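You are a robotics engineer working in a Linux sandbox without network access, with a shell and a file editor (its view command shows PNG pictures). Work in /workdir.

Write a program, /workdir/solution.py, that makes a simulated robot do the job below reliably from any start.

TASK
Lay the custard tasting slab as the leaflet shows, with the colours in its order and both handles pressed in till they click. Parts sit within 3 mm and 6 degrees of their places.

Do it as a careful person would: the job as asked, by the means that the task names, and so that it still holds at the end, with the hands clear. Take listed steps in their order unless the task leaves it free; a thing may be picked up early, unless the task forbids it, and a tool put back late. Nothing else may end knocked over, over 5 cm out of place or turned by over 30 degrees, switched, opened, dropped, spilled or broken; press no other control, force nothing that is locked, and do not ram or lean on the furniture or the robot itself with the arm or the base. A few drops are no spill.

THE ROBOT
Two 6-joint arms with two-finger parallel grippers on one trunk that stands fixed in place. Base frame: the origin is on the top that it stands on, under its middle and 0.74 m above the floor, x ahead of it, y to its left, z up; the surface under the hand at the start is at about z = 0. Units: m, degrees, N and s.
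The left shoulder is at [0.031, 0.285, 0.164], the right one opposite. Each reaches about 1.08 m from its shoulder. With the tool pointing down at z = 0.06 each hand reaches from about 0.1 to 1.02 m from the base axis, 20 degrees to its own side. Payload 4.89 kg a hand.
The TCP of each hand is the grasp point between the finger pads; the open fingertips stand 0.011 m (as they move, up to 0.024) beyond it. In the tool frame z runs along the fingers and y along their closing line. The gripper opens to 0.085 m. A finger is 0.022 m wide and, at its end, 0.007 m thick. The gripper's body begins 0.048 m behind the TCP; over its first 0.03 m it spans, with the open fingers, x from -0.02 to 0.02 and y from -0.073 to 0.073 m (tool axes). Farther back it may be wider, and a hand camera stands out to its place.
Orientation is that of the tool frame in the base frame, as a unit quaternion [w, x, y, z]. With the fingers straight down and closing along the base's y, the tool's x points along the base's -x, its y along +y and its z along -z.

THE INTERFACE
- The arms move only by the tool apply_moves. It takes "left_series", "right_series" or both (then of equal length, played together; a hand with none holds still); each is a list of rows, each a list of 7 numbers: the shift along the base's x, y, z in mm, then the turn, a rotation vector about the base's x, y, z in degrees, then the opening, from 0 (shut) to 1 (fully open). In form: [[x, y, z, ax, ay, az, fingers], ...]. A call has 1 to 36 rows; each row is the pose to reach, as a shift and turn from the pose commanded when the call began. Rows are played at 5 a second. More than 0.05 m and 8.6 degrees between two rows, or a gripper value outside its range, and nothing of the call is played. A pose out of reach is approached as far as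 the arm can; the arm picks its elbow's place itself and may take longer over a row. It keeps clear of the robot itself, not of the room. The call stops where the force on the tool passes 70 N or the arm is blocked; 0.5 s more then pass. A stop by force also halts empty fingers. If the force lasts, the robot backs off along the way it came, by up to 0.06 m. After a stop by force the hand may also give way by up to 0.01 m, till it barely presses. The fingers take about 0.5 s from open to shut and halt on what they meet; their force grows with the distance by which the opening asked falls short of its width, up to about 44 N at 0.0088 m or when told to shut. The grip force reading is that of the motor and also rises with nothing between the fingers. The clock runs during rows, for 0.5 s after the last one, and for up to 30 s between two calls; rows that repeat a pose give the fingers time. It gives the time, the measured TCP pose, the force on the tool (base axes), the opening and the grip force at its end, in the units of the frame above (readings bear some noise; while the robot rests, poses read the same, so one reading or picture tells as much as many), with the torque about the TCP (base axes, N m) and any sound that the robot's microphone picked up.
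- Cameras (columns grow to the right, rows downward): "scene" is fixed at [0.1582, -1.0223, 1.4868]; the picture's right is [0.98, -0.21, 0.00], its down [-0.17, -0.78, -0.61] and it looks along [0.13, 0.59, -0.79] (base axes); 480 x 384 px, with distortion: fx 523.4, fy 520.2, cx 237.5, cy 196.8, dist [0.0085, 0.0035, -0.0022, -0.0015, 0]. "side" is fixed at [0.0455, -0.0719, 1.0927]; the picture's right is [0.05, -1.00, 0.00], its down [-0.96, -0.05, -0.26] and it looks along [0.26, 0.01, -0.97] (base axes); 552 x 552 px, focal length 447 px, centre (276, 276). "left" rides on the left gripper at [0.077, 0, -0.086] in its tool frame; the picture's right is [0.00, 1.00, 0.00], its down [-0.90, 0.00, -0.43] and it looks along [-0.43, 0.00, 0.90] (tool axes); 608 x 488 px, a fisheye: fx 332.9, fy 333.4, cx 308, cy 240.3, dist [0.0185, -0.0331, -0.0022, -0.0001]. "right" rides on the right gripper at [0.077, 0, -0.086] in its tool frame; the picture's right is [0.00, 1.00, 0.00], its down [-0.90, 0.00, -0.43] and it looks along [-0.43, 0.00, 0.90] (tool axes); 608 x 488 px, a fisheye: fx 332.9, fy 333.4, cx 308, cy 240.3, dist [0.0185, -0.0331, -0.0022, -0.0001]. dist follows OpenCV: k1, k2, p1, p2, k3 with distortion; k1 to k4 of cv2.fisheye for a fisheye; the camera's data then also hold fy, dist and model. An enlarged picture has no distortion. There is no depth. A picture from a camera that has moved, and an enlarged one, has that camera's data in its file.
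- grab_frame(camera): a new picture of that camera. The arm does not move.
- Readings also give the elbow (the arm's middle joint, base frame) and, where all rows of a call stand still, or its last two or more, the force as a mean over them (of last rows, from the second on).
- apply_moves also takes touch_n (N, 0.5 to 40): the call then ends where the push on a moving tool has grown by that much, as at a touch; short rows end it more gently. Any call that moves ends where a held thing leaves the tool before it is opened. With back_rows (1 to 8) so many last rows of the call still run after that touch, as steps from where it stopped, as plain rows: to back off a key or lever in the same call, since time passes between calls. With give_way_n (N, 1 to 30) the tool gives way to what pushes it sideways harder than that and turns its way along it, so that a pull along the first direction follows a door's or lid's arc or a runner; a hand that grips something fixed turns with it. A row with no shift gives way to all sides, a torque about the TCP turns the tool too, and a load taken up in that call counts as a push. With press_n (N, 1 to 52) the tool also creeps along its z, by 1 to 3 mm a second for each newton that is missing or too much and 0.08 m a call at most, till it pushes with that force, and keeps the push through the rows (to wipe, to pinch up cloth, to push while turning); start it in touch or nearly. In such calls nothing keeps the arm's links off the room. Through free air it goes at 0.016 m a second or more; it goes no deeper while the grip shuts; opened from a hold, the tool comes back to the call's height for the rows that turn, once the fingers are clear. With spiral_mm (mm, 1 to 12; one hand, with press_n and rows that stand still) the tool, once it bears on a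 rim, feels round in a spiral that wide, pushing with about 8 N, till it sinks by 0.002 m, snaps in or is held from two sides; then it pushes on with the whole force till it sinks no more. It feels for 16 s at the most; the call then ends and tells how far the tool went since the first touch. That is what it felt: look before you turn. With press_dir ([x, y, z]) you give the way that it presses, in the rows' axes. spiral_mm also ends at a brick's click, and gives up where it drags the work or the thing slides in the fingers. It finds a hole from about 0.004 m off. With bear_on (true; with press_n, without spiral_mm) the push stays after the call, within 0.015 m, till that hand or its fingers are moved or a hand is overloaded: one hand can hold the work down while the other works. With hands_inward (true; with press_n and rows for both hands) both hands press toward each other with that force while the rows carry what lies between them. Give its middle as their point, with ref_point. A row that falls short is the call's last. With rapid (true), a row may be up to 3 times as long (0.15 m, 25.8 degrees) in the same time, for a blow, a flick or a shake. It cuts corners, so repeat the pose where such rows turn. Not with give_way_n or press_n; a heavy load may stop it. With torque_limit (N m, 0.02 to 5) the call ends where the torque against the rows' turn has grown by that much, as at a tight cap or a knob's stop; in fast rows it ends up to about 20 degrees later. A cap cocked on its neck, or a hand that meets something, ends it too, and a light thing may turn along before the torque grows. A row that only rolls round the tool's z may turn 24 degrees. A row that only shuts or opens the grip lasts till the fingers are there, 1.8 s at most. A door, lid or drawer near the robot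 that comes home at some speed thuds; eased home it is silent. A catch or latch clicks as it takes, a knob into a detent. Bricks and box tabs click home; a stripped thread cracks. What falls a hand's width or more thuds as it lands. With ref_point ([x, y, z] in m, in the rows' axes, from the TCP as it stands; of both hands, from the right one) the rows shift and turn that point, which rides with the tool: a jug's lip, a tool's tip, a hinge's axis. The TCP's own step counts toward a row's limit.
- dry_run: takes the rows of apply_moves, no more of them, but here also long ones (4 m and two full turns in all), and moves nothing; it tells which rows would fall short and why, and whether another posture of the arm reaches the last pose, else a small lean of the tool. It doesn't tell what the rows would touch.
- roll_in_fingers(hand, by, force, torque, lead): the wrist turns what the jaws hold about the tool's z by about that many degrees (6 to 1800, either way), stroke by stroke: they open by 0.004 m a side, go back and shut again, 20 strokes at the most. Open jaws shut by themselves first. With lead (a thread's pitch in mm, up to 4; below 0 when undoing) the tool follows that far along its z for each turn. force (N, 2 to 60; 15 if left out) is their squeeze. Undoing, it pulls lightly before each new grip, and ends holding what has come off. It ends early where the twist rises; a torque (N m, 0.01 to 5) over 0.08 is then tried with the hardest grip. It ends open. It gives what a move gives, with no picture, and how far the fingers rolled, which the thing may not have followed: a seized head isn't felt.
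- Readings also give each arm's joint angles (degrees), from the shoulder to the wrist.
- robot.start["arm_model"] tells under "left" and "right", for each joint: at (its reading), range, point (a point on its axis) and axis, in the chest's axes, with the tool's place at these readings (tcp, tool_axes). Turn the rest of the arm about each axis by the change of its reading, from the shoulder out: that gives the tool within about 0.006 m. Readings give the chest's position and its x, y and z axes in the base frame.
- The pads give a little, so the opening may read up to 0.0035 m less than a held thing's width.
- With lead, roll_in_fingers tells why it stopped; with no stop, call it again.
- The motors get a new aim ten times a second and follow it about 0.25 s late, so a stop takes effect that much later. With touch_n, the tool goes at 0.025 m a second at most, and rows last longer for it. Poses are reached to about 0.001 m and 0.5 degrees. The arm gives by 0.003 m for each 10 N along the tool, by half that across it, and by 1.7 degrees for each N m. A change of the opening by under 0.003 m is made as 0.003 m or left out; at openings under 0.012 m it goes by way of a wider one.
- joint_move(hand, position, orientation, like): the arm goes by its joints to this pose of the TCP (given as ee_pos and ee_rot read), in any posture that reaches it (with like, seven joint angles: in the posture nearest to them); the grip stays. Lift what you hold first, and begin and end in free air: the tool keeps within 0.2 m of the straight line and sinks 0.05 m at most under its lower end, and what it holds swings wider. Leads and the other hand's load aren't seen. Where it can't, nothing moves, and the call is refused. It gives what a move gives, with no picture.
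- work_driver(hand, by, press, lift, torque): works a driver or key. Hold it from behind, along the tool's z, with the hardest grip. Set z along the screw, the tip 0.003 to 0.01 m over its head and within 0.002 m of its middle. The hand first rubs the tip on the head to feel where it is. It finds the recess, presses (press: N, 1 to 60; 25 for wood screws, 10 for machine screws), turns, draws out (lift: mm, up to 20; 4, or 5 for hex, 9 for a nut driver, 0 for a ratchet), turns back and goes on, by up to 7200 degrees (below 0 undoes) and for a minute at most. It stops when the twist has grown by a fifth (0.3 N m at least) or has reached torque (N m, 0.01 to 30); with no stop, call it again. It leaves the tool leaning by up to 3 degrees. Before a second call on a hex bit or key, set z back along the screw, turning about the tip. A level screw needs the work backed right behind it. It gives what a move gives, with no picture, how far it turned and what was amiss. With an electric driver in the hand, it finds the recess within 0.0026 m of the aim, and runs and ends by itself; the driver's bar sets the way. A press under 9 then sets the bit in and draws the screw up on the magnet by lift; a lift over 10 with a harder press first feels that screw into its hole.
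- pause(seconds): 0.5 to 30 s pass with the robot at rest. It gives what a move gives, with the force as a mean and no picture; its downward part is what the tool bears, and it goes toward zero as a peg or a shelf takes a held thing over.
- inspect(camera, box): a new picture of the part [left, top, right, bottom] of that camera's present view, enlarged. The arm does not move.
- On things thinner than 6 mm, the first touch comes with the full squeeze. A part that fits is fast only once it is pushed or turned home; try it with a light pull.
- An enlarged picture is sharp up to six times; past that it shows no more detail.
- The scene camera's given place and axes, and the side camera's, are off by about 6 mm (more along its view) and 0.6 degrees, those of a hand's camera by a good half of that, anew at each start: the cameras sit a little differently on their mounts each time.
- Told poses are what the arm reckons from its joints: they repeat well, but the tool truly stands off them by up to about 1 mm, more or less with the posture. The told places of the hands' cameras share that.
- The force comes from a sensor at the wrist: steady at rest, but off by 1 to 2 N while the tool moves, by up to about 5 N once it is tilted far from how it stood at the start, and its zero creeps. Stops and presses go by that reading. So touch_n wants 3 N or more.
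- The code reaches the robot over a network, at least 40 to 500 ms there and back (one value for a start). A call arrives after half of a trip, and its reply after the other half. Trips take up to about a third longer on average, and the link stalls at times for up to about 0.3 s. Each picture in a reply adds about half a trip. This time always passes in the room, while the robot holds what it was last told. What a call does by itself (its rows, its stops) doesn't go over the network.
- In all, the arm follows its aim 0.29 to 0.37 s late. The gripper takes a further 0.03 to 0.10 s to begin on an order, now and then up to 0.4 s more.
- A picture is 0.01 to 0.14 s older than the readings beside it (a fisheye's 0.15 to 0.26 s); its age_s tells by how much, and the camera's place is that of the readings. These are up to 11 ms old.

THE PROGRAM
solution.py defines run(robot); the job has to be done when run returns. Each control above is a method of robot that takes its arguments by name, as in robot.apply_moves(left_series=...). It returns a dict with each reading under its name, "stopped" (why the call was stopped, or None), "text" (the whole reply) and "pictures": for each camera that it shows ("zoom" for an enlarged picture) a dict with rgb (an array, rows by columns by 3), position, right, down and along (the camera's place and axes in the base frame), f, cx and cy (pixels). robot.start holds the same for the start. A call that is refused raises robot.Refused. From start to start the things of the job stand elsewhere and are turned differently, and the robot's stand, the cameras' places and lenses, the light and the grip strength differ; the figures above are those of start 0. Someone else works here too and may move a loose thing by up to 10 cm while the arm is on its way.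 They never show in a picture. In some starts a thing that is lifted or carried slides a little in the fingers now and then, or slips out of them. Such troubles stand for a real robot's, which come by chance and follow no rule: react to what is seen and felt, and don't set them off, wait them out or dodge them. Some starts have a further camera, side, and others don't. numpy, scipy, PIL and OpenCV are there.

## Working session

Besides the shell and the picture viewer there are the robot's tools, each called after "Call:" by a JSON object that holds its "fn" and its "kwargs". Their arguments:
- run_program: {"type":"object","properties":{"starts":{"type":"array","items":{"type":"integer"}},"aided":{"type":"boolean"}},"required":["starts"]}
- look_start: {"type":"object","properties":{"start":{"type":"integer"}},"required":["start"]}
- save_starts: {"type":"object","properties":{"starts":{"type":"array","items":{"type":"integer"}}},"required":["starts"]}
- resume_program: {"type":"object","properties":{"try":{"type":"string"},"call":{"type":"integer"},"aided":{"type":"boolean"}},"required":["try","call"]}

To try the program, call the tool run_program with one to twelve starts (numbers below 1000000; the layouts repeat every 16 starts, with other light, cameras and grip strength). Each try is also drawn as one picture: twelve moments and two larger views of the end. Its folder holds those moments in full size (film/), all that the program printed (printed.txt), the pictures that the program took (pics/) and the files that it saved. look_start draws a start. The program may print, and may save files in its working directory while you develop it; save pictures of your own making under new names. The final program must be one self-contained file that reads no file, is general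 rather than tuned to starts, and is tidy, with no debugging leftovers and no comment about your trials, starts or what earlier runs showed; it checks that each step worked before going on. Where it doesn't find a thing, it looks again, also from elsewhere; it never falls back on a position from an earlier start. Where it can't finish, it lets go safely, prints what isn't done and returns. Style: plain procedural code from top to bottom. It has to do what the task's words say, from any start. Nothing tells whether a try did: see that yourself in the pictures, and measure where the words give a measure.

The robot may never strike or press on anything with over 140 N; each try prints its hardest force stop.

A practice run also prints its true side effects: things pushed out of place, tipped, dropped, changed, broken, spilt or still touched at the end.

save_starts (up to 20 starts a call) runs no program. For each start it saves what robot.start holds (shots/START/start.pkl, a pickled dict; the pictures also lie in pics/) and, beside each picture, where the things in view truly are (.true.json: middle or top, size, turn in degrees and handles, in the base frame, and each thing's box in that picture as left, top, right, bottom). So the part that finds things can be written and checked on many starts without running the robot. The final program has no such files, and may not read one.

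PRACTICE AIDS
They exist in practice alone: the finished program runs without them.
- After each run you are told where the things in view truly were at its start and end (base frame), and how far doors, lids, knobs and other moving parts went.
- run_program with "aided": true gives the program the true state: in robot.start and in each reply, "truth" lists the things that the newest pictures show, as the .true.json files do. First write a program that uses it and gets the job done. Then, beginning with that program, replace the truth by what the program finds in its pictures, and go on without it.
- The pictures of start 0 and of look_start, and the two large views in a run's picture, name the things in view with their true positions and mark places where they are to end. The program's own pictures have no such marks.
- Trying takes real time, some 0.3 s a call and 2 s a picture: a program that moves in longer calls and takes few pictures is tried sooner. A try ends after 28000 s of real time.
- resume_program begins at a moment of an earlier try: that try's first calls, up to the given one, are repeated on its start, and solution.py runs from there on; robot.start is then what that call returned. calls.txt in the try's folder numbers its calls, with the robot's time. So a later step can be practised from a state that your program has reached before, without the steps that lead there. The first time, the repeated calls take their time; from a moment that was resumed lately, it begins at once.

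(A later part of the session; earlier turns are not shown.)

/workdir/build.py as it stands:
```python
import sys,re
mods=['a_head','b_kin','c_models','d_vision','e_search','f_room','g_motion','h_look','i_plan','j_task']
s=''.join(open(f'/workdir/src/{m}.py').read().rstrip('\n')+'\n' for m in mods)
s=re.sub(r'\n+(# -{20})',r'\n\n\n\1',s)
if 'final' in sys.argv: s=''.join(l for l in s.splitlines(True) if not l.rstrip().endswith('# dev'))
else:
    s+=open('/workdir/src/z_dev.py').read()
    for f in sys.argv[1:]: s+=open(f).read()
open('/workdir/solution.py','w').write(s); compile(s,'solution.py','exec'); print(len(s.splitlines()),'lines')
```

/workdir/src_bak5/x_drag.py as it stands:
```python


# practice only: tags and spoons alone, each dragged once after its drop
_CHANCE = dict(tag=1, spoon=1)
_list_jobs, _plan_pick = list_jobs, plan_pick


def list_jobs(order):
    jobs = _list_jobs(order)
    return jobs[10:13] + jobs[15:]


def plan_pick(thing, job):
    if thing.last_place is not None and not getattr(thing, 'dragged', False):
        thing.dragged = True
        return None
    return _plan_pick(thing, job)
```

```bash
cd /workdir && cat src/i_plan.py src/x_drop.py src/x_drag.py src/z_dev.py
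```

```text
# ---------------------------------------------------------------- choosing grips
# Every choice has a cost; one that cannot be done is None.

HANDING_OVER, PUTTING_ASIDE = 2.5, 8
ALL_ROUND, SLANTS, PLUMB = range(0, 360, 15), range(-45, 46, 15), (0,)


def leaning(poses):
    """The cost of the tool's tilt; a tilt along the closing line counts more."""
    tilt, roll = np.degrees([np.arccos(np.clip(-poses[..., 2, 2], -1, 1)), np.arcsin(np.clip(np.abs(poses[..., 2, 1]), 0, 1))])
    return np.where((tilt < 63) & (roll < 33), (tilt / 45) ** 2 + (roll / 25) ** 2, np.inf)


def grips(thing, poses):
    """The grips on a thing that keep the hand upright enough when the thing has one of these poses."""
    found, kind = [], thing.shape.kind

    def pinch(point, width, depths, leans, cost=0, axes=UPRIGHT, rolls=None, rod=False, final=True, shallow=False):
        # The fingertips reach so deep beyond the point; the hand rolls about the axes' z and leans away from it.
        # A shallow grip is deepened by touch; one that is not final cannot set the thing in its place.
        point, up = np.multiply(point, MM), (poses[0] @ axes)[2]
        leanings = np.array([turn(Y, lean) @ DOWN for lean in leans])
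        for roll in rolls or np.add(ALL_ROUND, np.degrees(np.arctan2(up[1], up[0]))):
            base = pose(point) @ axes @ turn(Z, roll)
            if leans in (ALL_ROUND, PLUMB):
                base = base @ turn(Y, np.degrees(np.arctan2(*(poses[0] @ base)[2, [0, 2]])))
            tools = base @ leanings
            for G, (rank, depth) in itertools.product(tools[np.isfinite(leaning(poses[:, None] @ tools).min(0))], enumerate(depths)):
                found.append(Record(pose=G @ shift(z=depth * MM - fingertip(width * MM)), point=point, width=width * MM,
                                    rod=axes[:3, 2] * (rod and abs(G[:3, 2] @ axes[:3, 2]) < 0.64), final=final and not shallow,
                                    cost=cost + 0.2 * rank + 1.4 * shallow, shallow=shallow, fits=None))

    if kind == 'pot':
        pinch((0, 0, 30), 56.2, [15], SLANTS)
        pinch((0, 0, 12), 52.5, [10], range(60, 301, 15), 1, final=False)
    elif kind == 'lid':
        pinch((0, 0, 24.5), 16, [7, 4], SLANTS)
        pinch((0, 0, 24.5), 16, [7, 4], (-90, -75, -60, 60, 75, 90), 0.5, final=False)
        pinch((0, 0, 7.5), 56, [5, 2], ALL_ROUND, 1, final=False)
    elif kind == 'shaker':
        for z in (44, 30, 16):
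            pinch((0, 0, z), 32.6, [12, 7], ALL_ROUND, (44 - z) / 150)
        pinch((0, 0, 30.6), 61.2, [10, 4], ALL_ROUND, 2, turn(X, 90), (0, 180), final=False)
    elif kind == 'tag':
        for x in (0, -13, 13):
            pinch((x, 0, 28), 3, [9, 4], SLANTS, abs(x) / 25, rolls=(0, 180))
            pinch((x, 0, 10), 3, [8, 3], range(60, 301, 15), 0.5, rolls=(0, 180), final=False)
        for off, (depths, shallow) in itertools.product(range(-20, 21, 2), (([7, 3], False), ([0.5, -0.5], True))):
            for point, width, rolls in (((off, 0, 18), 35.2, (0, 180)), ((0, 0, 18 + 0.8 * off), 43.6, (90, 270))):
                pinch(point, width, depths, (0, 180), 1 + abs(off) / 30, turn(X, 90), rolls, final=False, shallow=shallow)
    elif kind == 'spoon':
        for z in (2, 0, -6, -12, -18, -22, -26, -32, -38, -44, -50):
            pinch((0, 0, z), 8.8, [6, 3], ALL_ROUND, abs(z + 12) / 100 + 0.3 * (z > 0), rod=True, final=z > -30)
        for z in np.arange(-52, 3, 1.5):
            pinch((0, 0, z), 8.8, [1.5, 0], PLUMB, abs(z + 12) / 100, rod=True, shallow=True)
    else:
        for slant in (0, -10, 10, -20, 20, -30, 30):
            depths = (np.array([9, 6, 4.2, 3.2]) - 11 * np.sin(np.radians(abs(slant)))) / np.cos(np.radians(slant))
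            for y in (0, -10, 10, -19, 19):
                pinch((0, y, 0), 9, depths, (90 + slant, 270 + slant), abs(y) / 60, turn(X, 90), rod=True, final=abs(y) <= 10)
            for y in (-40, 40):
                pinch((0, y, -20), 9, depths, (90 + slant, 270 + slant), 1, rod=True, final=False)
        for y in (-40, 40):
            pinch((0, y, -34), 13.2, [8, 4], ALL_ROUND, 2, final=False)
    return found


def openings(grip):
    return [max(grip.width + spare, 13 * MM) for spare in (16 * MM, 8 * MM, 5 * MM)]


def fits(grip, thing):
    """Whether only the pads meet the thing."""
    if grip.fits is None:
        grip.fits = all(box_distances(thing.shape.skin, grip.pose, gripper(gap)).min() > 0.2 * MM
                        for gap in (grip.width + 3 * MM, *openings(grip)))
    return grip.fits


def cheapest(choices, least_costs, evaluate, enough=20):
    """Nearly the best of the choices, which are evaluated in the order of a cost that each has at least."""
    found = []
    for index in np.argsort(least_costs):
        if least_costs[index] >= min((choice.cost for choice in found), default=np.inf) - 0.15 or len(found) == enough:
            break
        found += filter(None, [evaluate(choices[index])])
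    return min(found, key=lambda choice: choice.cost, default=None)


def stretch(hand, position):
    return (np.linalg.norm(position - shoulder(hand)) / 0.9) ** 2


def access(hand, T, grip, scene):
    """The cost of working the fingers at a pose among the things, and how wide to open them."""
    key = hand, grip.width, tuple(T[:3].round(4).ravel())
    if key in scene.known:
        return scene.known[key]
    scene.known[key], arms = None, []
    backed = T @ shift(z=-BACK_OFF)
    for A in (T, backed, risen(backed, gripper(FULL_GAP)), shift(z=TRANSIT) @ T):
        arms.append(reach(hand, A, openings(grip)[0]))
        if arms[-1] is None or np.abs(arms[-1].joints - arms[0].joints).max() > 50 or arm_room(arms[-1], scene.points) < 0:
            return None
    if hand_room(scene.near, T, gripper(grip.width), MM) < 0.1 * MM:
        return None
    room, gap = max((min(hand_room(scene.near, T @ shift(z=-2 * MM), gripper(gap), 0.008), (gap - grip.width) / 2) + gap / 50, gap)
                    for gap in openings(grip))
    room -= gap / 50
    if room < 1.5 * MM or any(hand_room(scene.points, arm.pose, arm.boxes, 0.01) < 4 * MM for arm in arms[1:]):
        return None
    apart = min(arms_apart(arm, stance(OTHER[hand], PARKED, FULL_GAP)) for arm in arms[::2])
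    if apart < 3 * MM:
        return None
    margin = min(np.minimum(arm.joints - JOINT_LOW, JOINT_HIGH - arm.joints).min() for arm in arms)
    cost = leaning(T) + stretch(hand, T[:3, 3]) + (2 * MM / room) ** 2 + 1 / (1 + margin) + 2 * MM / apart + (arms[0].joints[5] / 400) ** 2
    scene.known[key] = Record(cost=cost, gap=gap)
    return scene.known[key]


def scene_round(position, thing):
    points = surroundings(thing)
    return Record(points=above(points, 0.03), near=points[np.linalg.norm(points - position, axis=1) < 0.2], known={})


def seats(job):
    """The poses in which a thing is in the job's place."""
    return np.array([state.slab.pose @ job.place @ turn(Z, yaw) for yaw in job.yaws])


def slab_spot(job):
    return apply(state.slab.pose, job.place[:3, 3] * (1, 1, 0))


def destination(thing, job):
    """What stands round the job's place, its seats, and the grips with which the thing might be set down there."""
    goals = seats(job)
    there = scene_round(goals[0, :3, 3], thing)
    there.goals, there.grips = goals, [grip for grip in grips(thing, goals[:1]) if grip.final]
    there.least_costs = placing_leans(there.grips, goals) + [grip.cost for grip in there.grips]
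    return there


def placing(hand, grip, there):
    """The best way to set a thing down with a grip."""
    def evaluate(goal):
        way = access(hand, goal @ grip.pose, grip, there)
        return way and Record(cost=way.cost, gap=way.gap, goal=goal)

    least = leaning(there.goals @ grip.pose) + stretch(hand, there.goals[0, :3, 3])
    return cheapest(there.goals, least, evaluate) if grip.final else None


def placing_leans(choices, goals):
    poses = np.array([grip.pose for grip in choices])
    return np.where([grip.final for grip in choices], leaning(goals[:, None] @ poses).min(0), np.inf)


def meeting_poses(giver, held, grip):
    """Poses in the air for a thing that one hand holds and the other is to take."""
    a, b = held.pose[:3, 2], grip.pose[:3, 2]
    between = pose(axes=np.array([unit(cross(b - a, a + b)), unit(b - a), unit(a + b)]).T)
    for x, y, yaw, pitch in itertools.product((0.24, 0.31), (0, -0.08, 0.08), (0, -25, 25), (0, -20, 20)):
        yield shift(x, y, 0.16) @ turn(Y, pitch) @ turn(Z, yaw + 180 * (giver == 'right')) @ DOWN @ inverse(between)


def can_meet(giver, held, grip, T, points):
    arms = [reach(hand, T @ G @ shift(z=-back), FULL_GAP if back else width) for back in (0, 0.1)
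            for hand, G, width in ((giver, held.pose, held.width), (OTHER[giver], grip.pose, grip.width))]
    return (all(arm and abs(arm.joints[5]) < 150 for arm in arms)
            and max(np.abs(arms[k].joints - arms[k + 2].joints).max() for k in (0, 1)) < 50
            and all(arm_room(arm, points) > 0.01 and hand_room(points, arm.pose, arm.boxes, 0.03) > 0.02 for arm in arms)
            and arms_apart(*arms[:2]) > 2 * MM)


def handing_over(giver, held, thing, there, near=None):
    """The best way to pass a thing to the other hand; with near, just where it is and with a grip much like that one."""
    def evaluate(grip):
        room = min(hands_apart(held.pose, gripper(a), grip.pose, gripper(b))
                   for a, b in ((held.width, openings(grip)[0]), (openings(held)[1], grip.width)))
        way = room > enough and fits(grip, thing) and placing(OTHER[giver], grip, there)
        for T in () if not way else [thing.pose] if near else meeting_poses(giver, held, grip):
            if can_meet(giver, held, grip, T, there.points):
                return Record(cost=HANDING_OVER + grip.cost + way.cost + (3 * MM / room) ** 2, grip=grip, pose=T)
        return None

    poses, enough = np.array([grip.pose for grip in there.grips]), (1.5 if near else 3) * MM
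    suited = np.abs(poses[:, :3, 2] @ held.pose[:3, 2]) < np.cos(np.radians(55))
    if near:
        suited &= (poses[:, :3, :3] * near.pose[:3, :3]).sum(1).min(1) > np.cos(np.radians(35))
    pads = box_points(np.eye(4), gripper(there.grips[0].width)[[0, 4]], LATTICE)[0][::3]
    pads = pads @ poses[suited, :3, :3].transpose(0, 2, 1) + poses[suited, None, :3, 3]
    rooms = np.zeros(len(poses))
    rooms[suited] = box_distances(pads.reshape(-1, 3), held.pose, gripper(held.width)).reshape(pads.shape[:2]).min(1)
    least = HANDING_OVER + there.least_costs + stretch(OTHER[giver], there.goals[0, :3, 3]) + (3 * MM / np.maximum(rooms, MM)) ** 2
    return cheapest(there.grips, np.where(rooms > enough, least, np.inf), evaluate, 5)


def plan_pick(thing, job):
    """The best hand and grip to pick a thing up with, so that it gets to its place directly, by a hand-over or by way of the table."""
    choices, here, there = grips(thing, thing.pose[None]), scene_round(middle(thing), thing), destination(thing, job)

    def evaluate(choice):
        hand, grip, onward = choice
        first = fits(grip, thing) and access(hand, thing.pose @ grip.pose, grip, here)
        then = first and onward(hand, grip)
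        return then and Record(cost=grip.cost + first.cost + then.cost, hand=hand, grip=grip, gap=first.gap)

    if not choices:
        return None
    picking = leaning(thing.pose @ np.array([grip.pose for grip in choices])) + [grip.cost for grip in choices]
    ways, least, spot = [], [], there.goals[0, :3, 3]
    for hand in HANDS:
        for onward, cost in ((lambda hand, grip: placing(hand, grip, there), placing_leans(choices, there.goals) + stretch(hand, spot)),
                             (lambda hand, grip: handing_over(hand, grip, thing, there), HANDING_OVER + 0.3 + stretch(OTHER[hand], spot)),
                             (lambda hand, grip: Record(cost=PUTTING_ASIDE), PUTTING_ASIDE)):
            ways += [(hand, grip, onward) for grip in choices]
            least += [picking + stretch(hand, middle(thing)) + cost]
    return cheapest(ways, np.concatenate(least), evaluate)


def push_starts(thing, points):
    """Poses for the shut fingertips close beside the thing, each with directions to push in."""
    skin = apply(thing.pose, thing.shape.skin)
    for point in skin[rng.integers(len(skin), size=8000)]:
        facing, (spin, depth, width) = turn(Z, rng.uniform(0, 360)), rng.choice([(0, 11, 7), (90, 7, 11)])
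        behind = shift(-(depth + 4) * MM, rng.uniform(3 - width, width - 3) * MM, fingertip(0) - 2 * MM)
        T = pose(point) @ facing @ behind @ turn(Z, spin) @ DOWN
        if box_distances(skin, T, gripper(0)).min() > 2 * MM and hand_room(points, T, gripper(0)) > 0.6 * MM:
            for slant in (0, -6, 6, -15, 15, -28, 28):
                yield T, (facing @ turn(Z, slant))[:3, 0]


def plan_push(thing):
    """A hand, a pose for its shut fingertips beside the thing, and a shift that slides the thing to a freer spot or at least nudges it."""
    form, points = thing.shape, surroundings(thing)
    core = apply(thing.pose, form.skin - np.clip(form.skin - form.middle, -3 * MM, 3 * MM))[::3]
    higher = above(points, apply(thing.pose, form.corners)[:, 2].min() + 3 * MM)
    solids, ground_plan = cKDTree(higher), cKDTree(higher[:, :2])
    least_room = min(2 * MM, solids.query(core)[0].min() / 2)

    def is_open(offset):
        return solids.query(core + offset)[0].min() > least_room and cdist([middle(thing) + offset], TABLE_SPOTS).min() < 0.05

    def freedom(offset):
        return np.minimum(ground_plan.query((core + offset)[:, :2])[0], 0.03).mean() - 0.03 * np.linalg.norm(offset)

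    pushes = []
    for T, direction in itertools.islice(push_starts(thing, points), 500):
        line = np.arange(0.005, 0.15, 0.005)[:, None] * direction
        line = list(itertools.takewhile(lambda offset: hand_room(points, pose(offset) @ T, gripper(0)) > 0.6 * MM, line))
        if len(line) > 3:
            offset = max(list(itertools.takewhile(is_open, line))[3:], key=freedom, default=0 * Z)
            off_centre = abs(cross(middle(thing) - T[:3, 3], direction)[2])
            pushes.append((freedom(offset) - 0.05 * off_centre - 0.2 * T[2, 3] + rng.normal(0, MM), T, offset if offset.any() else line[3]))
    hands = sorted(HANDS, key=lambda hand: stretch(hand, middle(thing)))
    for (_, T, offset), hand, spin in itertools.product(sorted(pushes, key=lambda push: -push[0]), hands, (0, 180)):
        arms = (reach(hand, pose(moved + lift * Z) @ T @ turn(Z, spin), 0) for moved in (0 * Z, offset) for lift in (0, TRANSIT))
        if all(arm and abs(arm.joints[5]) < 140 and arm_room(arm, points) > 0 for arm in arms):
            return Record(hand=hand, pose=T @ turn(Z, spin), offset=offset)
    return None




# practice only: lets go of things on purpose, to try the recoveries
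_drop = Record(left=None, rng=None)
_CHANCE = dict(tag=0.75, spoon=0.5, handle=0.5, lid=0.35, pot=0.25, shaker=0.7)
_play, _lay = play, lay


def play(hand, poses, **options):
    if hand in state.holds and _drop.left is not None and 'touch_n' not in options and len(state.holds) == 1:
        steps = np.cumsum(np.linalg.norm(np.diff([T[:3, 3] for T in [tool(hand), *poses]], axis=0), axis=1))
        if steps[-1] > _drop.left:
            _play(hand, poses[:int(np.searchsorted(steps, _drop.left)) + 1])
            _drop.left = None
            dev_log('DROP', state.holds[hand].thing.shape.name, middle(state.holds[hand].thing))
            try:
                set_fingers(hand, state.holds[hand].width + 0.007)
            finally:
                set_fingers(hand, 0)
        _drop.left -= steps[-1]
    return _play(hand, poses, **options)


def lay(job):
    if _drop.rng is None:
        _drop.rng = np.random.default_rng(int(abs(state.robot.start['left_ee_pos'][0]) * 1e6))
    r = _drop.rng
    _drop.left = None
    if job.thing is None and r.random() < _CHANCE[job.shape.kind]:
        _drop.left = r.uniform(0.04, 0.2) if r.random() < 0.75 else r.uniform(0.2, 0.5)
    if getattr(job, 'given_up', False):
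        return
    try:
        _lay(job)
    except Mishap as mishap:
        dev_log('GIVEN UP', job.name, mishap)
        job.given_up = True
        _drop.left = None
        try:
            clear_away()
            for hand in list(state.holds):
                put_aside(hand)
        except Mishap:
            pass
        if job.thing is not None and job.thing.pose is None:
            job.thing.laid = False


_inspect_slab = inspect_slab


def inspect_slab(jobs):
    _inspect_slab([job for job in jobs if job.thing is not None and job.thing.laid])


# practice only: tags and spoons alone, each pushed once after its drop
_CHANCE = dict(tag=1, spoon=1)
_list_jobs, _plan_pick = list_jobs, plan_pick


def list_jobs(order):
    jobs = _list_jobs(order)
    return jobs[10:13] + jobs[15:]


def plan_pick(thing, job):
    if thing.last_place is not None and not getattr(thing, 'dragged', False):
        thing.dragged = True
        return None
    return _plan_pick(thing, job)


import time as _time
_dev = Record(n=0, t0=_time.time(), file=None)


def _fmt(a):
    if isinstance(a, (list, tuple)):
        return '(' + ' '.join(map(_fmt, a)) + ')'
    if isinstance(a, np.ndarray):
        return '[' + ' '.join(map(_fmt, a.ravel())) + ']'
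    if isinstance(a, (float, np.floating)):
        return '%.4f' % a if abs(a) < 0.1 else '%.3f' % a if abs(a) < 1 else '%.1f' % a
    return str(a)


def dev_log(*a):
    a = list(a)
    for i in range(len(a) - 1):
        if all(isinstance(x, np.ndarray) and x.shape == (3,) for x in a[i:i + 2]) and a[0] not in ('calibrate',):
            a[i] = 'mm[%.1f %.1f %.1f]' % tuple(a[i] * 1000)
            a[i + 1] = 'deg[%.1f %.1f %.1f]' % tuple(a[i + 1])
    with open('log.txt', 'a') as f:
        f.write('%4.0f %4.0f %s\n' % (state.reply['t'], _time.time() - _dev.t0, ' '.join(map(_fmt, a))))


def dev_reply(hand, rows, options):
    r = state.reply
    lines = [l for l in r['text'].split('\n') if not l.startswith(('stops so far', 'left_', 'right_', 'chest', 't:', 'truth', 'left joints', 'right joints', 'stopped in', 'head pan'))]
    if r['stopped'] and 'as much as was asked' not in r['stopped']:
        lines.append(r['stopped'])
    if any(lines):
        dev_log('   |', hand, len(rows), ' / '.join(l[:200] for l in lines))


def dev_views(tag, views, things, T=None):
    import pickle
    _dev.n += 1
    ims = []
    for view in views:
        im = np.uint8(np.clip(view.light, 0, 1) ** (1 / 2.2) * 255)[:, :, ::-1].copy()
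        for k, t in enumerate(things):
            P = T if k == 0 and T is not None else t.pose
            if P is None or not (np.abs(project(view, apply(P, t.shape.skin[::20])) - 304) < 304).all(1).any():
                continue
            for u in project(view, outline(view, t, P)[0]):
                if 0 <= u[0] < 607 and 0 <= u[1] < 607:
                    cv2.circle(im, (int(u[0] * 16), int(u[1] * 16)), 11, (255, 0, 255) if 'pink' not in t.shape.name else (255, 255, 0), -1, cv2.LINE_AA, 4)
        ims.append(cv2.resize(im, (608, 608)))
    name = '%03d_%s_%s' % (_dev.n, tag, things[0].shape.name.replace(' ', '_'))
    cv2.imwrite(name + '.jpg', np.hstack(ims), [cv2.IMWRITE_JPEG_QUALITY, 88])
    dump = dict(views=[dict(hand=v.hand, told=v.told, pose=v.pose, f=v.f, centre=v.centre, arms=v.arms, png=v.png) for v in views], T=T, white=state.white, mount=state.mount,
                things=[(t.shape.name, t.shape is BOARDS['left'], t.pose, t.laid, t is things[0]) for t in state.things], walls=state.walls,
                holds={h: {k: v for k, v in vars(x).items() if k != 'thing'} for h, x in state.holds.items()}, tools={h: tool(h) for h in HANDS})
    pickle.dump(dump, open(name + '.pkl', 'wb'))
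    dev_log('   pic', name)


_make_view = make_view


def make_view(hand, picture, arms):
    view = _make_view(hand, picture, arms)
    view.png = cv2.imencode('.webp', picture['rgb'], [cv2.IMWRITE_WEBP_QUALITY, 98])[1]
    return view


_found = []


def dev_found(*a):
    _found.append(a)
```

```bash
cd /workdir && python build.py src/x_drop.py src/x_drag.py
```

```text
1973 lines
```

Call:
{"fn": "run_program", "kwargs": {"starts": [1,9], "aided": true}}

```text
start 1: the program ran to its end; ended at 1799 s after 731 calls; force stops 0; side effects: none; picture: runs/017_start1/film.png
truly, at the start (base frame, m): marble slab middle [0.361, 0.062, 0.011], turned -89.0 degrees; yellow custard pot middle [0.253, 0.384, 0.027], turned -90.0 degrees; yellow flavour tag middle [0.293, -0.17, 0.027], turned -90.0 degrees; brown custard pot middle [0.34, 0.384, 0.027], turned -90.0 degrees; brown flavour tag middle [0.233, -0.17, 0.027], turned -90.0 degrees; pink custard pot middle [0.253, 0.472, 0.027], turned -90.0 degrees; pink flavour tag middle [0.293, -0.235, 0.027], turned -90.0 degrees; green custard pot middle [0.34, 0.472, 0.027], turned -90.0 degrees; green flavour tag middle [0.233, -0.235, 0.027], turned -90.0 degrees; glass lid middle [0.416, 0.472, 0.024], turned -90.0 degrees; glass lid middle [0.496, 0.472, 0.024], turned -90.0 degrees; glass lid middle [0.416, 0.384, 0.024], turned -90.0 degrees; glass lid middle [0.534, 0.338, 0.023], turned -101.0 degrees; tasting spoon middle [0.453, -0.18, 0.024], turned -90.0 degrees; tasting spoon middle [0.453, -0.233, 0.024], turned -90.0 degrees; tasting spoon middle [0.453, -0.286, 0.024], turned -90.0 degrees
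truly, at the end (base frame, m): marble slab middle [0.361, 0.062, 0.011], turned -89.0 degrees; yellow custard pot middle [0.253, 0.384, 0.027], turned -90.0 degrees; yellow flavour tag middle [0.295, 0.166, 0.031], turned -89.0 degrees; brown custard pot middle [0.34, 0.384, 0.027], turned -90.0 degrees; brown flavour tag middle [0.296, 0.095, 0.031], turned 91.0 degrees; pink custard pot middle [0.253, 0.472, 0.027], turned -90.0 degrees; pink flavour tag middle [0.298, 0.026, 0.031], turned -89.0 degrees; green custard pot middle [0.34, 0.472, 0.027], turned -90.0 degrees; green flavour tag middle [0.233, -0.232, 0.027], turned -90.0 degrees; glass lid middle [0.416, 0.472, 0.024], turned -90.0 degrees; glass lid middle [0.496, 0.472, 0.024], turned -90.0 degrees; glass lid middle [0.416, 0.384, 0.024], turned -90.0 degrees; glass lid middle [0.534, 0.338, 0.023], turned -101.0 degrees; tasting spoon middle [0.416, 0.177, 0.061], turned -90.0 degrees; tasting spoon middle [0.418, 0.122, 0.061], turned -89.0 degrees; tasting spoon middle [0.42, 0.006, 0.061], turned -89.0 degrees
yellow tag at -105 mm: the yellow tag slipped out
yellow tag at -105 mm: no grip on the yellow tag is free
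brown tag at -35 mm: the brown tag slipped out
brown tag at -35 mm: no grip on the brown tag is free
brown tag at -35 mm: the fingers missed the brown tag
pink tag at 35 mm: the pink tag slipped out
pink tag at 35 mm: no grip on the pink tag is free
spoon at -115 mm: the spoon slipped out
spoon at -115 mm: no grip on the spoon is free
spoon at -115 mm: the spoon does not sit right
spoon at -58 mm: the spoon slipped out
spoon at -58 mm: no grip on the spoon is free
spoon at 58 mm: the spoon slipped out
spoon at 58 mm: no grip on the spoon is free
spoon at 115 mm: the spoon slipped out
spoon at 115 mm: no grip on the spoon is free
spoon at 115 mm: the spoon does not sit right
The slab is laid.

start 9: the program ran to its end; ended at 1997 s after 956 calls; force stops 0; side effects: none; picture: runs/017_start9/film.png
truly, at the start (base frame, m): marble slab middle [0.388, 0.062, 0.011], turned -96.0 degrees; yellow custard pot middle [0.272, 0.401, 0.027], turned -90.0 degrees; yellow flavour tag middle [0.279, -0.219, 0.027], turned -83.0 degrees; brown custard pot middle [0.366, 0.311, 0.027], turned 2.0 degrees; brown flavour tag middle [0.219, -0.226, 0.027], turned -83.0 degrees; pink custard pot middle [0.273, 0.489, 0.027], turned -90.0 degrees; pink flavour tag middle [0.287, -0.283, 0.027], turned -83.0 degrees; green custard pot middle [0.34, 0.451, 0.027], turned -2.0 degrees; green flavour tag middle [0.228, -0.291, 0.027], turned -83.0 degrees; glass lid middle [0.436, 0.487, 0.024], turned -90.0 degrees; glass lid middle [0.537, 0.503, 0.024], turned -104.0 degrees; glass lid middle [0.435, 0.399, 0.024], turned -90.0 degrees; glass lid middle [0.515, 0.399, 0.024], turned -90.0 degrees; tasting spoon middle [0.438, -0.208, 0.024], turned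 -83.0 degrees; tasting spoon middle [0.445, -0.261, 0.024], turned -83.0 degrees; tasting spoon middle [0.452, -0.313, 0.024], turned -83.0 degrees
truly, at the end (base frame, m): marble slab middle [0.388, 0.062, 0.011], turned -96.0 degrees; yellow custard pot middle [0.272, 0.401, 0.027], turned -90.0 degrees; yellow flavour tag middle [0.337, 0.174, 0.031], turned 84.0 degrees; brown custard pot middle [0.366, 0.311, 0.027], turned 2.0 degrees; brown flavour tag middle [0.329, 0.104, 0.031], turned -97.0 degrees; pink custard pot middle [0.273, 0.489, 0.027], turned -90.0 degrees; pink flavour tag middle [0.313, -0.237, 0.011], turned -84.0 degrees; green custard pot middle [0.34, 0.451, 0.027], turned -2.0 degrees; green flavour tag middle [0.189, -0.289, 0.027], turned -79.0 degrees; glass lid middle [0.436, 0.487, 0.024], turned -90.0 degrees; glass lid middle [0.537, 0.503, 0.024], turned -104.0 degrees; glass lid middle [0.435, 0.399, 0.024], turned -90.0 degrees; glass lid middle [0.515, 0.399, 0.024], turned -90.0 degrees; tasting spoon middle [0.458, 0.17, 0.061], turned -95.0 degrees; tasting spoon middle [0.452, 0.113, 0.061], turned -96.0 degrees; tasting spoon middle [0.44, -0.003, 0.061], turned -96.0 degrees
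yellow tag at -105 mm: the yellow tag slipped out
yellow tag at -105 mm: no grip on the yellow tag is free
yellow tag at -105 mm: the yellow tag slipped out
yellow tag at -105 mm: the fingers missed the yellow tag
yellow tag at -105 mm: the yellow tag slipped out
yellow tag at -105 mm: the yellow tag slipped out
yellow tag at -105 mm: the yellow tag slipped out
brown tag at -35 mm: the brown tag slipped out
brown tag at -35 mm: no grip on the brown tag is free
brown tag at -35 mm: the brown tag slipped out
brown tag at -35 mm: the brown tag slipped out
pink tag at 35 mm: no grip on the pink tag is free
pink tag at 35 mm: the pink tag slipped out
pink tag at 35 mm: the pink tag slipped out
pink tag at 35 mm: no grip on the pink tag is free
pink tag at 35 mm: no grip on the pink tag is free
pink tag at 35 mm: no grip on the pink tag is free
pink tag at 35 mm: no grip on the pink tag is free
pink tag at 35 mm: no grip on the pink tag is free
pink tag at 35 mm: the fingers missed the pink tag
pink tag at 35 mm: the fingers missed the pink tag
pink tag at 35 mm: the fingers missed the pink tag
pink tag at 35 mm: no grip on the pink tag is free
spoon at -115 mm: no grip on the spoon is free
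spoon at -115 mm: the spoon slipped out
spoon at -58 mm: the spoon slipped out
spoon at 58 mm: the spoon slipped out
spoon at 115 mm: the spoon slipped out
spoon at 115 mm: the spoon does not sit right
Not done: pink tag at 35 mm
```

```bash
cd /workdir && cat lg.sh; grep -E "JOB|DROP|push|MISHAP|GIVEN|plan |again|verify" runs/017_start1/log.txt | cut -c1-200
```

```text
#!/bin/bash
# lg.sh rundir from [lines]
sed -n "/$2/,\$p" runs/$1/log.txt | grep -E '^ *[0-9]+ +[0-9]+ ' | grep -v -e register -e recheck -e "head pan" | sed -E 's/^ *([0-9]+) +[0-9]+ /\1 /; s/0\.0000/0/g' | awk '/ pic /{printf " <%s>", substr($3,1,3); next} {printf "\n%s", substr($0,1,150)}' | head -${3:-40}; echo
 135  152 JOB yellow tag at -105 mm
 135  152 plan yellow tag [0.294 -0.170 0.0273] (right 0.936 [0.0000 0.0000 0.0280] 0.0190 0.345)
 174  183 DROP yellow tag [0.327 -0.0729 0.131]
 177  186 MISHAP yellow tag at -105 mm the yellow tag slipped out
 205  218 plan yellow tag [0.328 -0.0724 0.0407] None
 243  270 push down mm[-0.0 0.2 -0.1] deg[0.2 0.2 -0.1] (-0.300 -0.400 0.500) False
 246  273 push end mm[2.8 -19.6 -0.3] deg[0.1 0.1 -0.0] (-0.300 -0.400 -0.300) [0.0028 -0.0198 0.0000]
 248  275 MISHAP yellow tag at -105 mm no grip on the yellow tag is free
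 276  307 plan yellow tag [0.327 -0.0888 0.0407] (left 0.849 [0.0000 0.0000 0.0280] 0.0190 0.208)
 332  368 verify yellow tag (0.997 0.997) 0.0006 0.245 mm[-0.1 0.3 0.5] deg[0.1 0.1 0.1]
 332  368 JOB brown tag at -35 mm
 332  368 plan brown tag [0.234 -0.171 0.0273] (right 0.857 [0.0000 0.0000 0.0280] 0.0190 0.644)
 356  394 DROP brown tag [0.252 -0.142 0.119]
 359  397 MISHAP brown tag at -35 mm the brown tag slipped out
 379  424 plan brown tag [0.235 -0.132 0.0115] None
 418  471 push down mm[-0.4 -0.1 -0.5] deg[0.0 -0.0 0.0] (-0.700 -1.3 -0.100) False
 423  478 push end mm[-69.4 3.2 0.1] deg[0.0 -0.1 0.0] (0.400 -0.500 -1.1) [-0.0699 0.0032 0.0000]
 425  480 MISHAP brown tag at -35 mm no grip on the brown tag is free
 452  513 plan brown tag [0.183 -0.137 0.0017] (right 6.3 [0.0000 0.0000 0.0276] 0.0596 1.9)
 482  537 MISHAP brown tag at -35 mm the fingers missed the brown tag
 507  564 plan brown tag [0.175 -0.121 0.0015] (right 5.8 [0.0000 0.0000 0.0196] 0.0596 1.7)
 589  671 verify brown tag (0.983 0.945) 0.0004 0.254 mm[-0.2 -0.4 0.2] deg[-0.2 0.0 -0.1]
 589  671 JOB pink tag at 35 mm
 589  671 plan pink tag [0.295 -0.235 0.0276] (right 0.818 [0.0000 0.0000 0.0280] 0.0190 1.2)
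 614  701 DROP pink tag [0.316 -0.173 0.122]
 616  704 MISHAP pink tag at 35 mm the pink tag slipped out
 636  726 plan pink tag [0.316 -0.173 0.0275] None
 661  755 push down mm[-0.1 -0.2 -0.5] deg[0.3 0.1 -0.1] (0.300 -1.0 -0.800) False
 663  757 push end mm[19.9 2.3 -0.3] deg[0.0 0.0 0.0] (-0.600 -0.900 -0.900) [0.0199 0.0017 0.0000]
 665  759 MISHAP pink tag at 35 mm no grip on the pink tag is free
 690  788 plan pink tag [0.335 -0.173 0.0115] (right 5.7 [0.0000 0.0000 0.0180] 0.0596 1.9)
 767  890 verify pink tag (0.975 0.983) 0.0000 0.636 mm[-0.1 -0.1 -2.2] deg[-0.3 0.1 -0.5]
 767  890 JOB spoon at -115 mm
 767  892 plan spoon [0.454 -0.181 0.0233] (right 3.9 [0.0000 0.0000 -0.0220] 0.0248 0.0001)
 796  909 DROP spoon [0.257 -0.0054 0.154]
 799  911 MISHAP spoon at -115 mm the spoon slipped out
 820  932 plan spoon [0.208 0.0168 0.0046] None
 863  979 push down mm[0.4 -0.3 -0.5] deg[-0.1 -0.2 0.0] (-1.4 0.500 1.1) False
 865  980 push end mm[16.4 11.0 -0.1] deg[0.0 0.0 0.0] (-1.6 0.200 0.800) [0.0169 0.0107 0.0000]
 867  981 MISHAP spoon at -115 mm no grip on the spoon is free
 900 1012 plan spoon [0.221 0.0235 0.0034] (right 4.1 [0.0000 0.0000 -0.0380] 0.0248 0.0001)
 982 1073 verify spoon (0.846 0.841 0.846 0.857 0.994 0.980 0.981) 0.0010 176.1 mm[0.4 0.9 -0.4] deg[-0.1 0.2 -176.1]
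1006 1088 verify spoon (0.976 0.872 0.840 0.886 0.967 0.971 0.974) 0.0006 176.1 mm[0.4 0.5 -0.8] deg[-0.3 0.0 -176.1]
1006 1088    pic 036_again_spoon
1006 1088 MISHAP spoon at -115 mm the spoon does not sit right
1006 1089 plan spoon [0.417 0.178 0.0615] (left 0.845 [0.0000 0.0000 -0.0060] 0.0248 0.153)
1056 1126 verify spoon (0.973 0.973 0.967 0.985 0.832 0.845 0.837) 0.0001 0.803 mm[0.0 -0.1 -0.9] deg[0.1 -0.0 -0.8]
1056 1126 JOB spoon at -58 mm
1056 1127 plan spoon [0.454 -0.234 0.0235] (right 3.9 [0.0000 0.0000 -0.0220] 0.0248 0.0001)
1079 1140 DROP spoon [0.384 -0.104 0.108]
1082 1142 MISHAP spoon at -58 mm the spoon slipped out
1110 1167 plan spoon [0.385 -0.102 0.0265] None
1150 1208 push down mm[0.4 0.1 0.1] deg[-0.0 -0.0 0.1] (0.200 -0.500 0.0000) False
1152 1210 push end mm[-19.4 5.6 -0.2] deg[0.0 0.0 0.0] (0.100 -0.800 -0.600) [-0.0192 0.0057 0.0000]
1154 1211 MISHAP spoon at -58 mm no grip on the spoon is free
1179 1235 plan spoon [0.372 -0.0988 0.0267] (right 3.8 [0.0000 0.0000 -0.0440] 0.0248 0.0001)
1254 1298 verify spoon (0.967 0.973 0.967 0.972 0.777 0.865 0.824) 0.0005 4.2 mm[0.5 0.0 -1.2] deg[-0.1 0.0 -4.2]
1276 1311 verify spoon (0.933 0.954 0.940 0.954 0.848 0.859 0.840) 0.0008 1.1 mm[0.1 0.7 -0.5] deg[-0.4 -0.1 1.0]
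1276 1311 JOB spoon at 58 mm
1276 1312 plan spoon [0.455 -0.286 0.0229] (right 3.9 [0.0000 0.0000 -0.0220] 0.0248 0.0001)
1297 1324 DROP spoon [0.437 -0.237 0.0941]
1300 1326 MISHAP spoon at 58 mm the spoon slipped out
1322 1348 plan spoon [0.414 -0.205 0.0131] None
1354 1376 push down mm[-0.1 0.8 -0.2] deg[0.0 -0.2 0.2] (-0.100 -0.900 -0.300) False
1356 1378 push end mm[-19.6 -5.8 0.1] deg[-0.1 0.5 -0.0] (-0.700 -0.600 -0.700) [-0.0193 -0.0053 0.0000]
1358 1380 MISHAP spoon at 58 mm no grip on the spoon is free
1391 1408 plan spoon [0.398 -0.207 0.0131] (right 4.0 [0.0000 0.0000 -0.0380] 0.0248 0.0001)
1469 1467 verify spoon (0.951 0.953 0.951 0.953 0.830 0.815 0.792) 0.0004 4.2 mm[0.0 0.4 -0.6] deg[-0.4 -0.1 -4.2]
1486 1479 verify spoon (0.953 0.959 0.953 0.958 0.841 0.841 0.846) 0.0008 0.570 mm[0.3 0.8 -0.9] deg[-0.3 -0.1 -0.5]
1486 1479 JOB spoon at 115 mm
1486 1480 plan spoon [0.453 -0.338 0.0241] (right 4.0 [0.0000 0.0000 -0.0220] 0.0248 0.0001)
1508 1493 DROP spoon [0.378 -0.196 0.184]
1511 1495 MISHAP spoon at 115 mm the spoon slipped out
1536 1520 plan spoon [0.385 -0.204 0.0139] None
1571 1547 push down mm[-0.2 0.2 0.1] deg[0.0 -0.2 0.1] (0.100 -1.8 -0.900) False
1573 1548 push end mm[-19.3 -3.0 0.1] deg[0.0 0.0 0.0] (0.800 -1.1 -0.800) [-0.0198 -0.0028 0.0000]
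1575 1550 MISHAP spoon at 115 mm no grip on the spoon is free
1600 1576 plan spoon [0.369 -0.204 0.0131] (right 4.1 [0.0000 0.0000 -0.0380] 0.0248 0.0001)
1680 1633 verify spoon (0.774 0.751 0.819 0.831 0.963 0.976 0.977) 0.0003 175.6 mm[0.2 0.2 -0.6] deg[-0.1 -0.4 -175.6]
1703 1647 verify spoon (0.943 0.856 0.841 0.862 0.949 0.946 0.943) 0.0004 176.8 mm[0.2 0.3 -1.0] deg[-0.5 -0.2 -176.8]
1703 1647    pic 064_again_spoon
1703 1647 MISHAP spoon at 115 mm the spoon does not sit right
1703 1648 plan spoon [0.422 -0.0519 0.0616] (right 1.0 [0.0000 0.0000 -0.0060] 0.0248 0.310)
1762 1693 verify spoon (0.987 0.987 0.993 0.987 0.875 0.894 0.875) 0.0010 1.4 mm[1.0 0.0 -0.5] deg[-0.1 0.1 -1.4]
1775 1702 verify yellow tag (0.985 0.999) 0.0005 0.400 mm[-0.3 0.4 -0.0] deg[-0.2 0.4 -0.0]
1775 1702 verify brown tag (0.926 0.926) 0.0007 0.490 mm[-0.3 -0.6 -0.3] deg[0.1 -0.5 -0.1]
1775 1703 verify spoon (0.944 0.944 0.948 0.943 0.887 0.878 0.865) 0.0005 1.7 mm[0.0 -0.5 -0.8] deg[0.3 0.0 -1.7]
1775 1703 verify spoon (0.948 0.956 0.951 0.960 0.877 0.889 0.884) 0.0007 0.757 mm[0.3 0.6 -0.8] deg[0.2 0.1 0.7]
1788 1712 verify pink tag (1.0 1.0) 0.0004 0.574 mm[-0.3 0.4 -0.1] deg[0.6 0.2 0.0]
1788 1713 verify spoon (0.945 0.941 0.949 0.950 0.889 0.905 0.885) 0.0008 0.457 mm[0.5 0.6 -0.8] deg[-0.2 0.1 0.4]
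1788 1713 verify spoon (0.964 0.969 0.969 0.969 0.908 0.905 0.892) 0.0010 1.2 mm[1.0 0.3 -0.8] deg[-0.1 0.1 -1.2]
```

```bash
cd /workdir && grep -E "JOB|DROP|push|MISHAP|GIVEN|plan |grip |  at |again|pic.*survey" runs/017_start9/log.txt | cut -c1-180 | head -150
```

```text
  56   67    pic 003_survey_slab
 114  136    pic 005_survey_slab
 114  136 JOB yellow tag at -105 mm
 114  136 plan yellow tag [0.279 -0.217 0.0274] (right 1.0 [0.0000 0.0000 0.0280] 0.0190 0.450)
 141  156 grip right yellow tag 0.0028 0.0030 (-1.6 -0.400 0.800)
 145  162 DROP yellow tag [0.354 -0.0660 0.150]
 147  163 MISHAP yellow tag at -105 mm the yellow tag slipped out
 163  185    pic 007_survey_slab
 163  185 plan yellow tag [0.355 -0.0660 0.0403] None
 203  241 push down mm[0.3 0.3 -0.3] deg[0.1 0.1 -0.1] (0.200 -0.500 0.900) False
 204  244 push end mm[20.2 -0.4 -0.1] deg[0.0 0.0 0.0] (-0.600 -0.200 0.500) [0.0200 -0.0012 0.0000]
 206  246 MISHAP yellow tag at -105 mm no grip on the yellow tag is free
 234  279    pic 008_survey_slab
 234  280 plan yellow tag [0.388 -0.0652 0.0247] (right 5.8 [0.0000 0.0000 0.0180] 0.0596 1.0)
 256  300 grip right yellow tag 0.0440 0.0436 (-0.500 -0.400 3.3)
 260  305 MISHAP yellow tag at -105 mm the yellow tag slipped out
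 276  327    pic 010_survey_slab
 276  328 plan yellow tag [0.365 -0.0454 0.0217] (right 6.8 [0.0000 0.0000 0.0036] 0.0596 16.4)
 298  346 grip right yellow tag 0.0000 0.0436 (0.800 -0.500 1.1)
 299  347 MISHAP yellow tag at -105 mm the fingers missed the yellow tag
 317  370    pic 012_survey_slab
 317  371 plan yellow tag [0.350 -0.0457 0.0245] (right 5.8 [0.0000 0.0000 0.0180] 0.0596 2.2)
 338  391 grip right yellow tag 0.0440 0.0436 (-0.600 -0.800 3.5)
 341  396 MISHAP yellow tag at -105 mm the yellow tag slipped out
 359  422    pic 014_survey_slab
 359  423 plan yellow tag [0.385 -0.0567 0.0241] (right 6.1 [0.0000 0.0000 0.0132] 0.0596 2.3)
 385  445 grip right yellow tag 0.0440 0.0436 (-0.700 -0.200 3.3)
 388  450 MISHAP yellow tag at -105 mm the yellow tag slipped out
 407  473    pic 016_survey_slab
 407  474 plan yellow tag [0.254 0.0042 0.0022] (right 6.4 [0.0000 0.0000 0.0100] 0.0516 1.9)
 431  495 grip right yellow tag 0.0440 0.0436 (-0.900 -0.100 3.5)
 434  500 MISHAP yellow tag at -105 mm the yellow tag slipped out
 451  524    pic 018_survey_slab
 451  525 plan yellow tag [0.270 0.0311 0.0026] (right 7.3 [0.0200 0.0000 0.0180] 0.0512 2.2)
 474  545 grip right yellow tag 0.0360 0.0352 (-0.400 -0.600 2.4)
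 489  567 grip left yellow tag 0.0028 0.0030 (-3.2 5.2 0.100)
 518  611 JOB brown tag at -35 mm
 518  611 plan brown tag [0.218 -0.227 0.0263] (left 1.1 [0.0000 0.0000 0.0280] 0.0190 1.0)
 537  629 grip left brown tag 0.0028 0.0030 (-0.500 0.200 -0.100)
 538  631 MISHAP brown tag at -35 mm the brown tag slipped out
 560  657    pic 024_survey_slab
 560  657 plan brown tag [0.219 -0.226 0.0232] None
 596  698 push down mm[0.4 0.5 -0.1] deg[0.3 0.1 -0.0] (-0.300 -0.300 -0.400) False
 599  704 push end mm[-54.6 -7.0 0.1] deg[0.0 -0.2 0.1] (2.3 -0.300 0.400) [-0.0546 -0.0065 0.0000]
 601  707 MISHAP brown tag at -35 mm no grip on the brown tag is free
 629  744    pic 025_survey_slab
 629  744 plan brown tag [0.167 -0.236 0.0271] (right 1.7 [0.0000 0.0000 0.0280] 0.0190 16.4)
 654  766 grip right brown tag 0.0028 0.0030 (-0.100 0.300 0.300)
 656  768 MISHAP brown tag at -35 mm the brown tag slipped out
 672  790    pic 027_survey_slab
 672  790 plan brown tag [0.167 -0.235 0.0270] (right 1.6 [0.0000 0.0000 0.0280] 0.0190 16.3)
 693  809 grip right brown tag 0.0028 0.0030 (0.600 1.1 0.600)
 695  814 DROP brown tag [0.167 -0.236 0.119]
 698  817 MISHAP brown tag at -35 mm the brown tag slipped out
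 716  843    pic 029_survey_slab
 741  881    pic 030_survey_slab
 772  902    pic 031_survey_slab
 772  902 plan brown tag [0.169 -0.229 0.0266] (right 1.1 [0.0000 0.0000 0.0280] 0.0190 16.5)
 793  914 grip right brown tag 0.0028 0.0030 (-0.400 0.400 1.0)
 819  939 JOB pink tag at 35 mm
 819  939 plan pink tag [0.242 -0.287 0.0272] None
 845  963 push down mm[0.1 0.2 0.0] deg[-0.1 0.1 -0.1] (0.300 -0.100 -0.300) False
 852  971 push end mm[-28.3 127.3 0.4] deg[0.0 0.0 0.0] (0.400 -0.400 -0.100) [-0.0281 0.127 0.0000]
 854  972 MISHAP pink tag at 35 mm no grip on the pink tag is free
 879  993    pic 035_survey_slab
 879  993 plan pink tag [0.239 -0.256 0.0272] (right 0.956 [0.0000 0.0000 0.0280] 0.0190 7.0)
 894 1003 grip right pink tag 0.0028 0.0030 (0.600 -0.100 0.400)
 897 1006 DROP pink tag [0.253 -0.243 0.115]
 899 1008 MISHAP pink tag at 35 mm the pink tag slipped out
 916 1025    pic 037_survey_slab
 916 1025 plan pink tag [0.246 -0.242 0.0188] (right 6.5 [0.0000 0.0000 0.0276] 0.0596 25.0)
 937 1038 grip right pink tag 0.0440 0.0436 (0.900 -1.3 3.1)
 939 1041 MISHAP pink tag at 35 mm the pink tag slipped out
 956 1057    pic 039_survey_slab
 956 1058 plan pink tag [0.269 -0.235 0.0111] None
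 956 1059 MISHAP pink tag at 35 mm no grip on the pink tag is free
 980 1077    pic 040_survey_slab
 980 1078 plan pink tag [0.269 -0.235 0.0116] None
 997 1087 push down mm[-0.3 -0.1 0.8] deg[0.2 -0.2 0.2] (-0.600 0.200 0.500) False
 999 1089 push end mm[8.4 -17.9 0.2] deg[0.0 0.0 0.0] (-0.300 1.6 3.0) [0.0081 -0.0183 0.0000]
1000 1090 MISHAP pink tag at 35 mm no grip on the pink tag is free
1022 1108    pic 041_survey_slab
1022 1109 plan pink tag [0.271 -0.240 0.0111] None
1037 1117 push down mm[0.3 0.1 -0.0] deg[-0.2 -0.1 0.1] (-0.200 0.200 0.700) False
1038 1119 push end mm[4.4 -9.2 1.1] deg[-0.1 -0.1 0.0] (0.200 -1.4 3.1) [0.0090 -0.0179 0.0000]
1040 1120 MISHAP pink tag at 35 mm no grip on the pink tag is free
1060 1138    pic 042_survey_slab
1060 1139 plan pink tag [0.274 -0.243 0.0121] None
1083 1150 push down mm[0.3 0.7 -0.4] deg[0.2 0.0 -0.5] (-0.100 0.300 -0.400) False
1085 1152 push end mm[19.3 4.8 0.4] deg[-0.1 -0.0 0.1] (-0.500 -0.300 -1.0) [0.0194 0.0050 0.0000]
1087 1152 MISHAP pink tag at 35 mm no grip on the pink tag is free
1112 1181    pic 043_survey_slab
1112 1182 plan pink tag [0.275 -0.243 0.0108] None
1143 1197 push down mm[-0.4 -0.8 -0.0] deg[-0.0 -0.0 -0.2] (0.0000 0.0000 0.0000) False
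1145 1199 push end mm[16.3 1.1 1.3] deg[0.0 -0.2 0.1] (0.700 0.800 2.4) [0.0199 0.0016 0.0000]
1146 1200 MISHAP pink tag at 35 mm no grip on the pink tag is free
1173 1226    pic 044_survey_slab
1173 1227 plan pink tag [0.283 -0.243 0.0112] (right 8.5 [-0.0160 0.0000 0.0180] 0.0432 0.783)
1194 1239 grip right pink tag 0.0000 0.0352 (-0.700 0.300 3.5)
1196 1240 MISHAP pink tag at 35 mm the fingers missed the pink tag
1216 1259    pic 046_survey_slab
1216 1260 plan pink tag [0.285 -0.242 0.0112] (right 9.0 [-0.0160 0.0000 0.0180] 0.0402 0.467)
1234 1274 grip right pink tag 0.0000 0.0352 (0.200 0.400 2.8)
1235 1275 MISHAP pink tag at 35 mm the fingers missed the pink tag
1259 1296    pic 048_survey_slab
1259 1297 plan pink tag [0.278 -0.241 0.0112] (right 8.1 [-0.0160 0.0000 0.0180] 0.0432 0.602)
1282 1310 grip right pink tag 0.0000 0.0352 (-2.1 0.0000 11.8)
1284 1312 MISHAP pink tag at 35 mm the fingers missed the pink tag
1304 1329    pic 050_survey_slab
1304 1330 plan pink tag [0.297 -0.241 0.0111] None
1322 1341 push down mm[0.1 -0.4 -0.7] deg[0.0 -0.2 0.0] (-0.200 0.500 0.400) False
1324 1343 push end mm[18.9 7.0 0.3] deg[0.0 0.0 0.0] (-0.600 0.200 -0.400) [0.0186 0.0073 0.0000]
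1326 1344 MISHAP pink tag at 35 mm no grip on the pink tag is free
1326 1344 GIVEN UP pink tag at 35 mm no grip on the pink tag is free
1329 1346 JOB spoon at -115 mm
1329 1346 plan spoon [0.394 -0.195 0.0240] None
1329 1346 plan spoon [0.404 -0.247 0.0240] None
1329 1346 plan spoon [0.414 -0.298 0.0239] None
1329 1346 plan spoon [0.425 -0.350 0.0239] None
1346 1363 push down mm[0.1 -0.4 -0.1] deg[0.0 -0.2 -0.3] (-0.300 0.0000 0.400) False
1348 1364 push end mm[-4.8 9.9 2.2] deg[-0.2 0.1 0.1] (-1.7 0.200 3.0) [-0.0108 0.0225 0.0000]
1350 1366 MISHAP spoon at -115 mm no grip on the spoon is free
1370 1391    pic 051_survey_slab
1370 1392 plan spoon [0.394 -0.192 0.0239] (left 3.6 [0.0000 0.0000 -0.0220] 0.0248 45.0)
1405 1409 grip left spoon 0.0084 0.0088 (0.900 -1.5 -1.5)
1409 1413 DROP spoon [0.406 -0.174 0.173]
1411 1414 MISHAP spoon at -115 mm the spoon slipped out
1435 1440    pic 053_survey_slab
1435 1441 plan spoon [0.404 -0.163 0.0138] (right 4.0 [0.0000 0.0000 -0.0320] 0.0248 0.0001)
1461 1454 grip right spoon 0.0084 0.0088 (-0.200 0.900 1.3)
1477 1468 grip left spoon 0.0088 0.0088 (-0.700 1.9 -0.300)
1502 1489 JOB spoon at -58 mm
1502 1490 plan spoon [0.403 -0.244 0.0240] (right 3.1 [0.0000 0.0000 -0.0120] 0.0248 45.0)
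1517 1498 grip right spoon 0.0084 0.0088 (1.5 -1.7 0.300)
1527 1505 DROP spoon [0.436 -0.212 0.213]
1529 1507 MISHAP spoon at -58 mm the spoon slipped out
1545 1527    pic 059_survey_slab
1545 1528 plan spoon [0.436 -0.214 0.0139] (right 4.0 [0.0000 0.0000 -0.0500] 0.0248 0.0001)
1571 1540 grip right spoon 0.0084 0.0088 (-0.600 0.0000 0.100)
1590 1556 grip left spoon 0.0084 0.0088 (-2.9 2.9 0.100)
1619 1581 JOB spoon at 58 mm
1619 1582 plan spoon [0.413 -0.294 0.0241] (right 2.9 [0.0000 0.0000 -0.0180] 0.0248 45.0)
1634 1591 grip right spoon 0.0084 0.0088 (1.6 -1.3 -0.800)
1639 1595 DROP spoon [0.436 -0.149 0.171]
1641 1596 MISHAP spoon at 58 mm the spoon slipped out
1667 1621    pic 065_survey_slab
1667 1621 plan spoon [0.487 -0.175 0.0110] (right 4.0 [0.0000 0.0000 -0.0380] 0.0248 0.0001)
1691 1634 grip right spoon 0.0084 0.0088 (-0.700 0.100 0.800)
1707 1648 grip left spoon 0.0084 0.0088 (-2.4 3.4 -0.600)
1733 1672 JOB spoon at 115 mm
```

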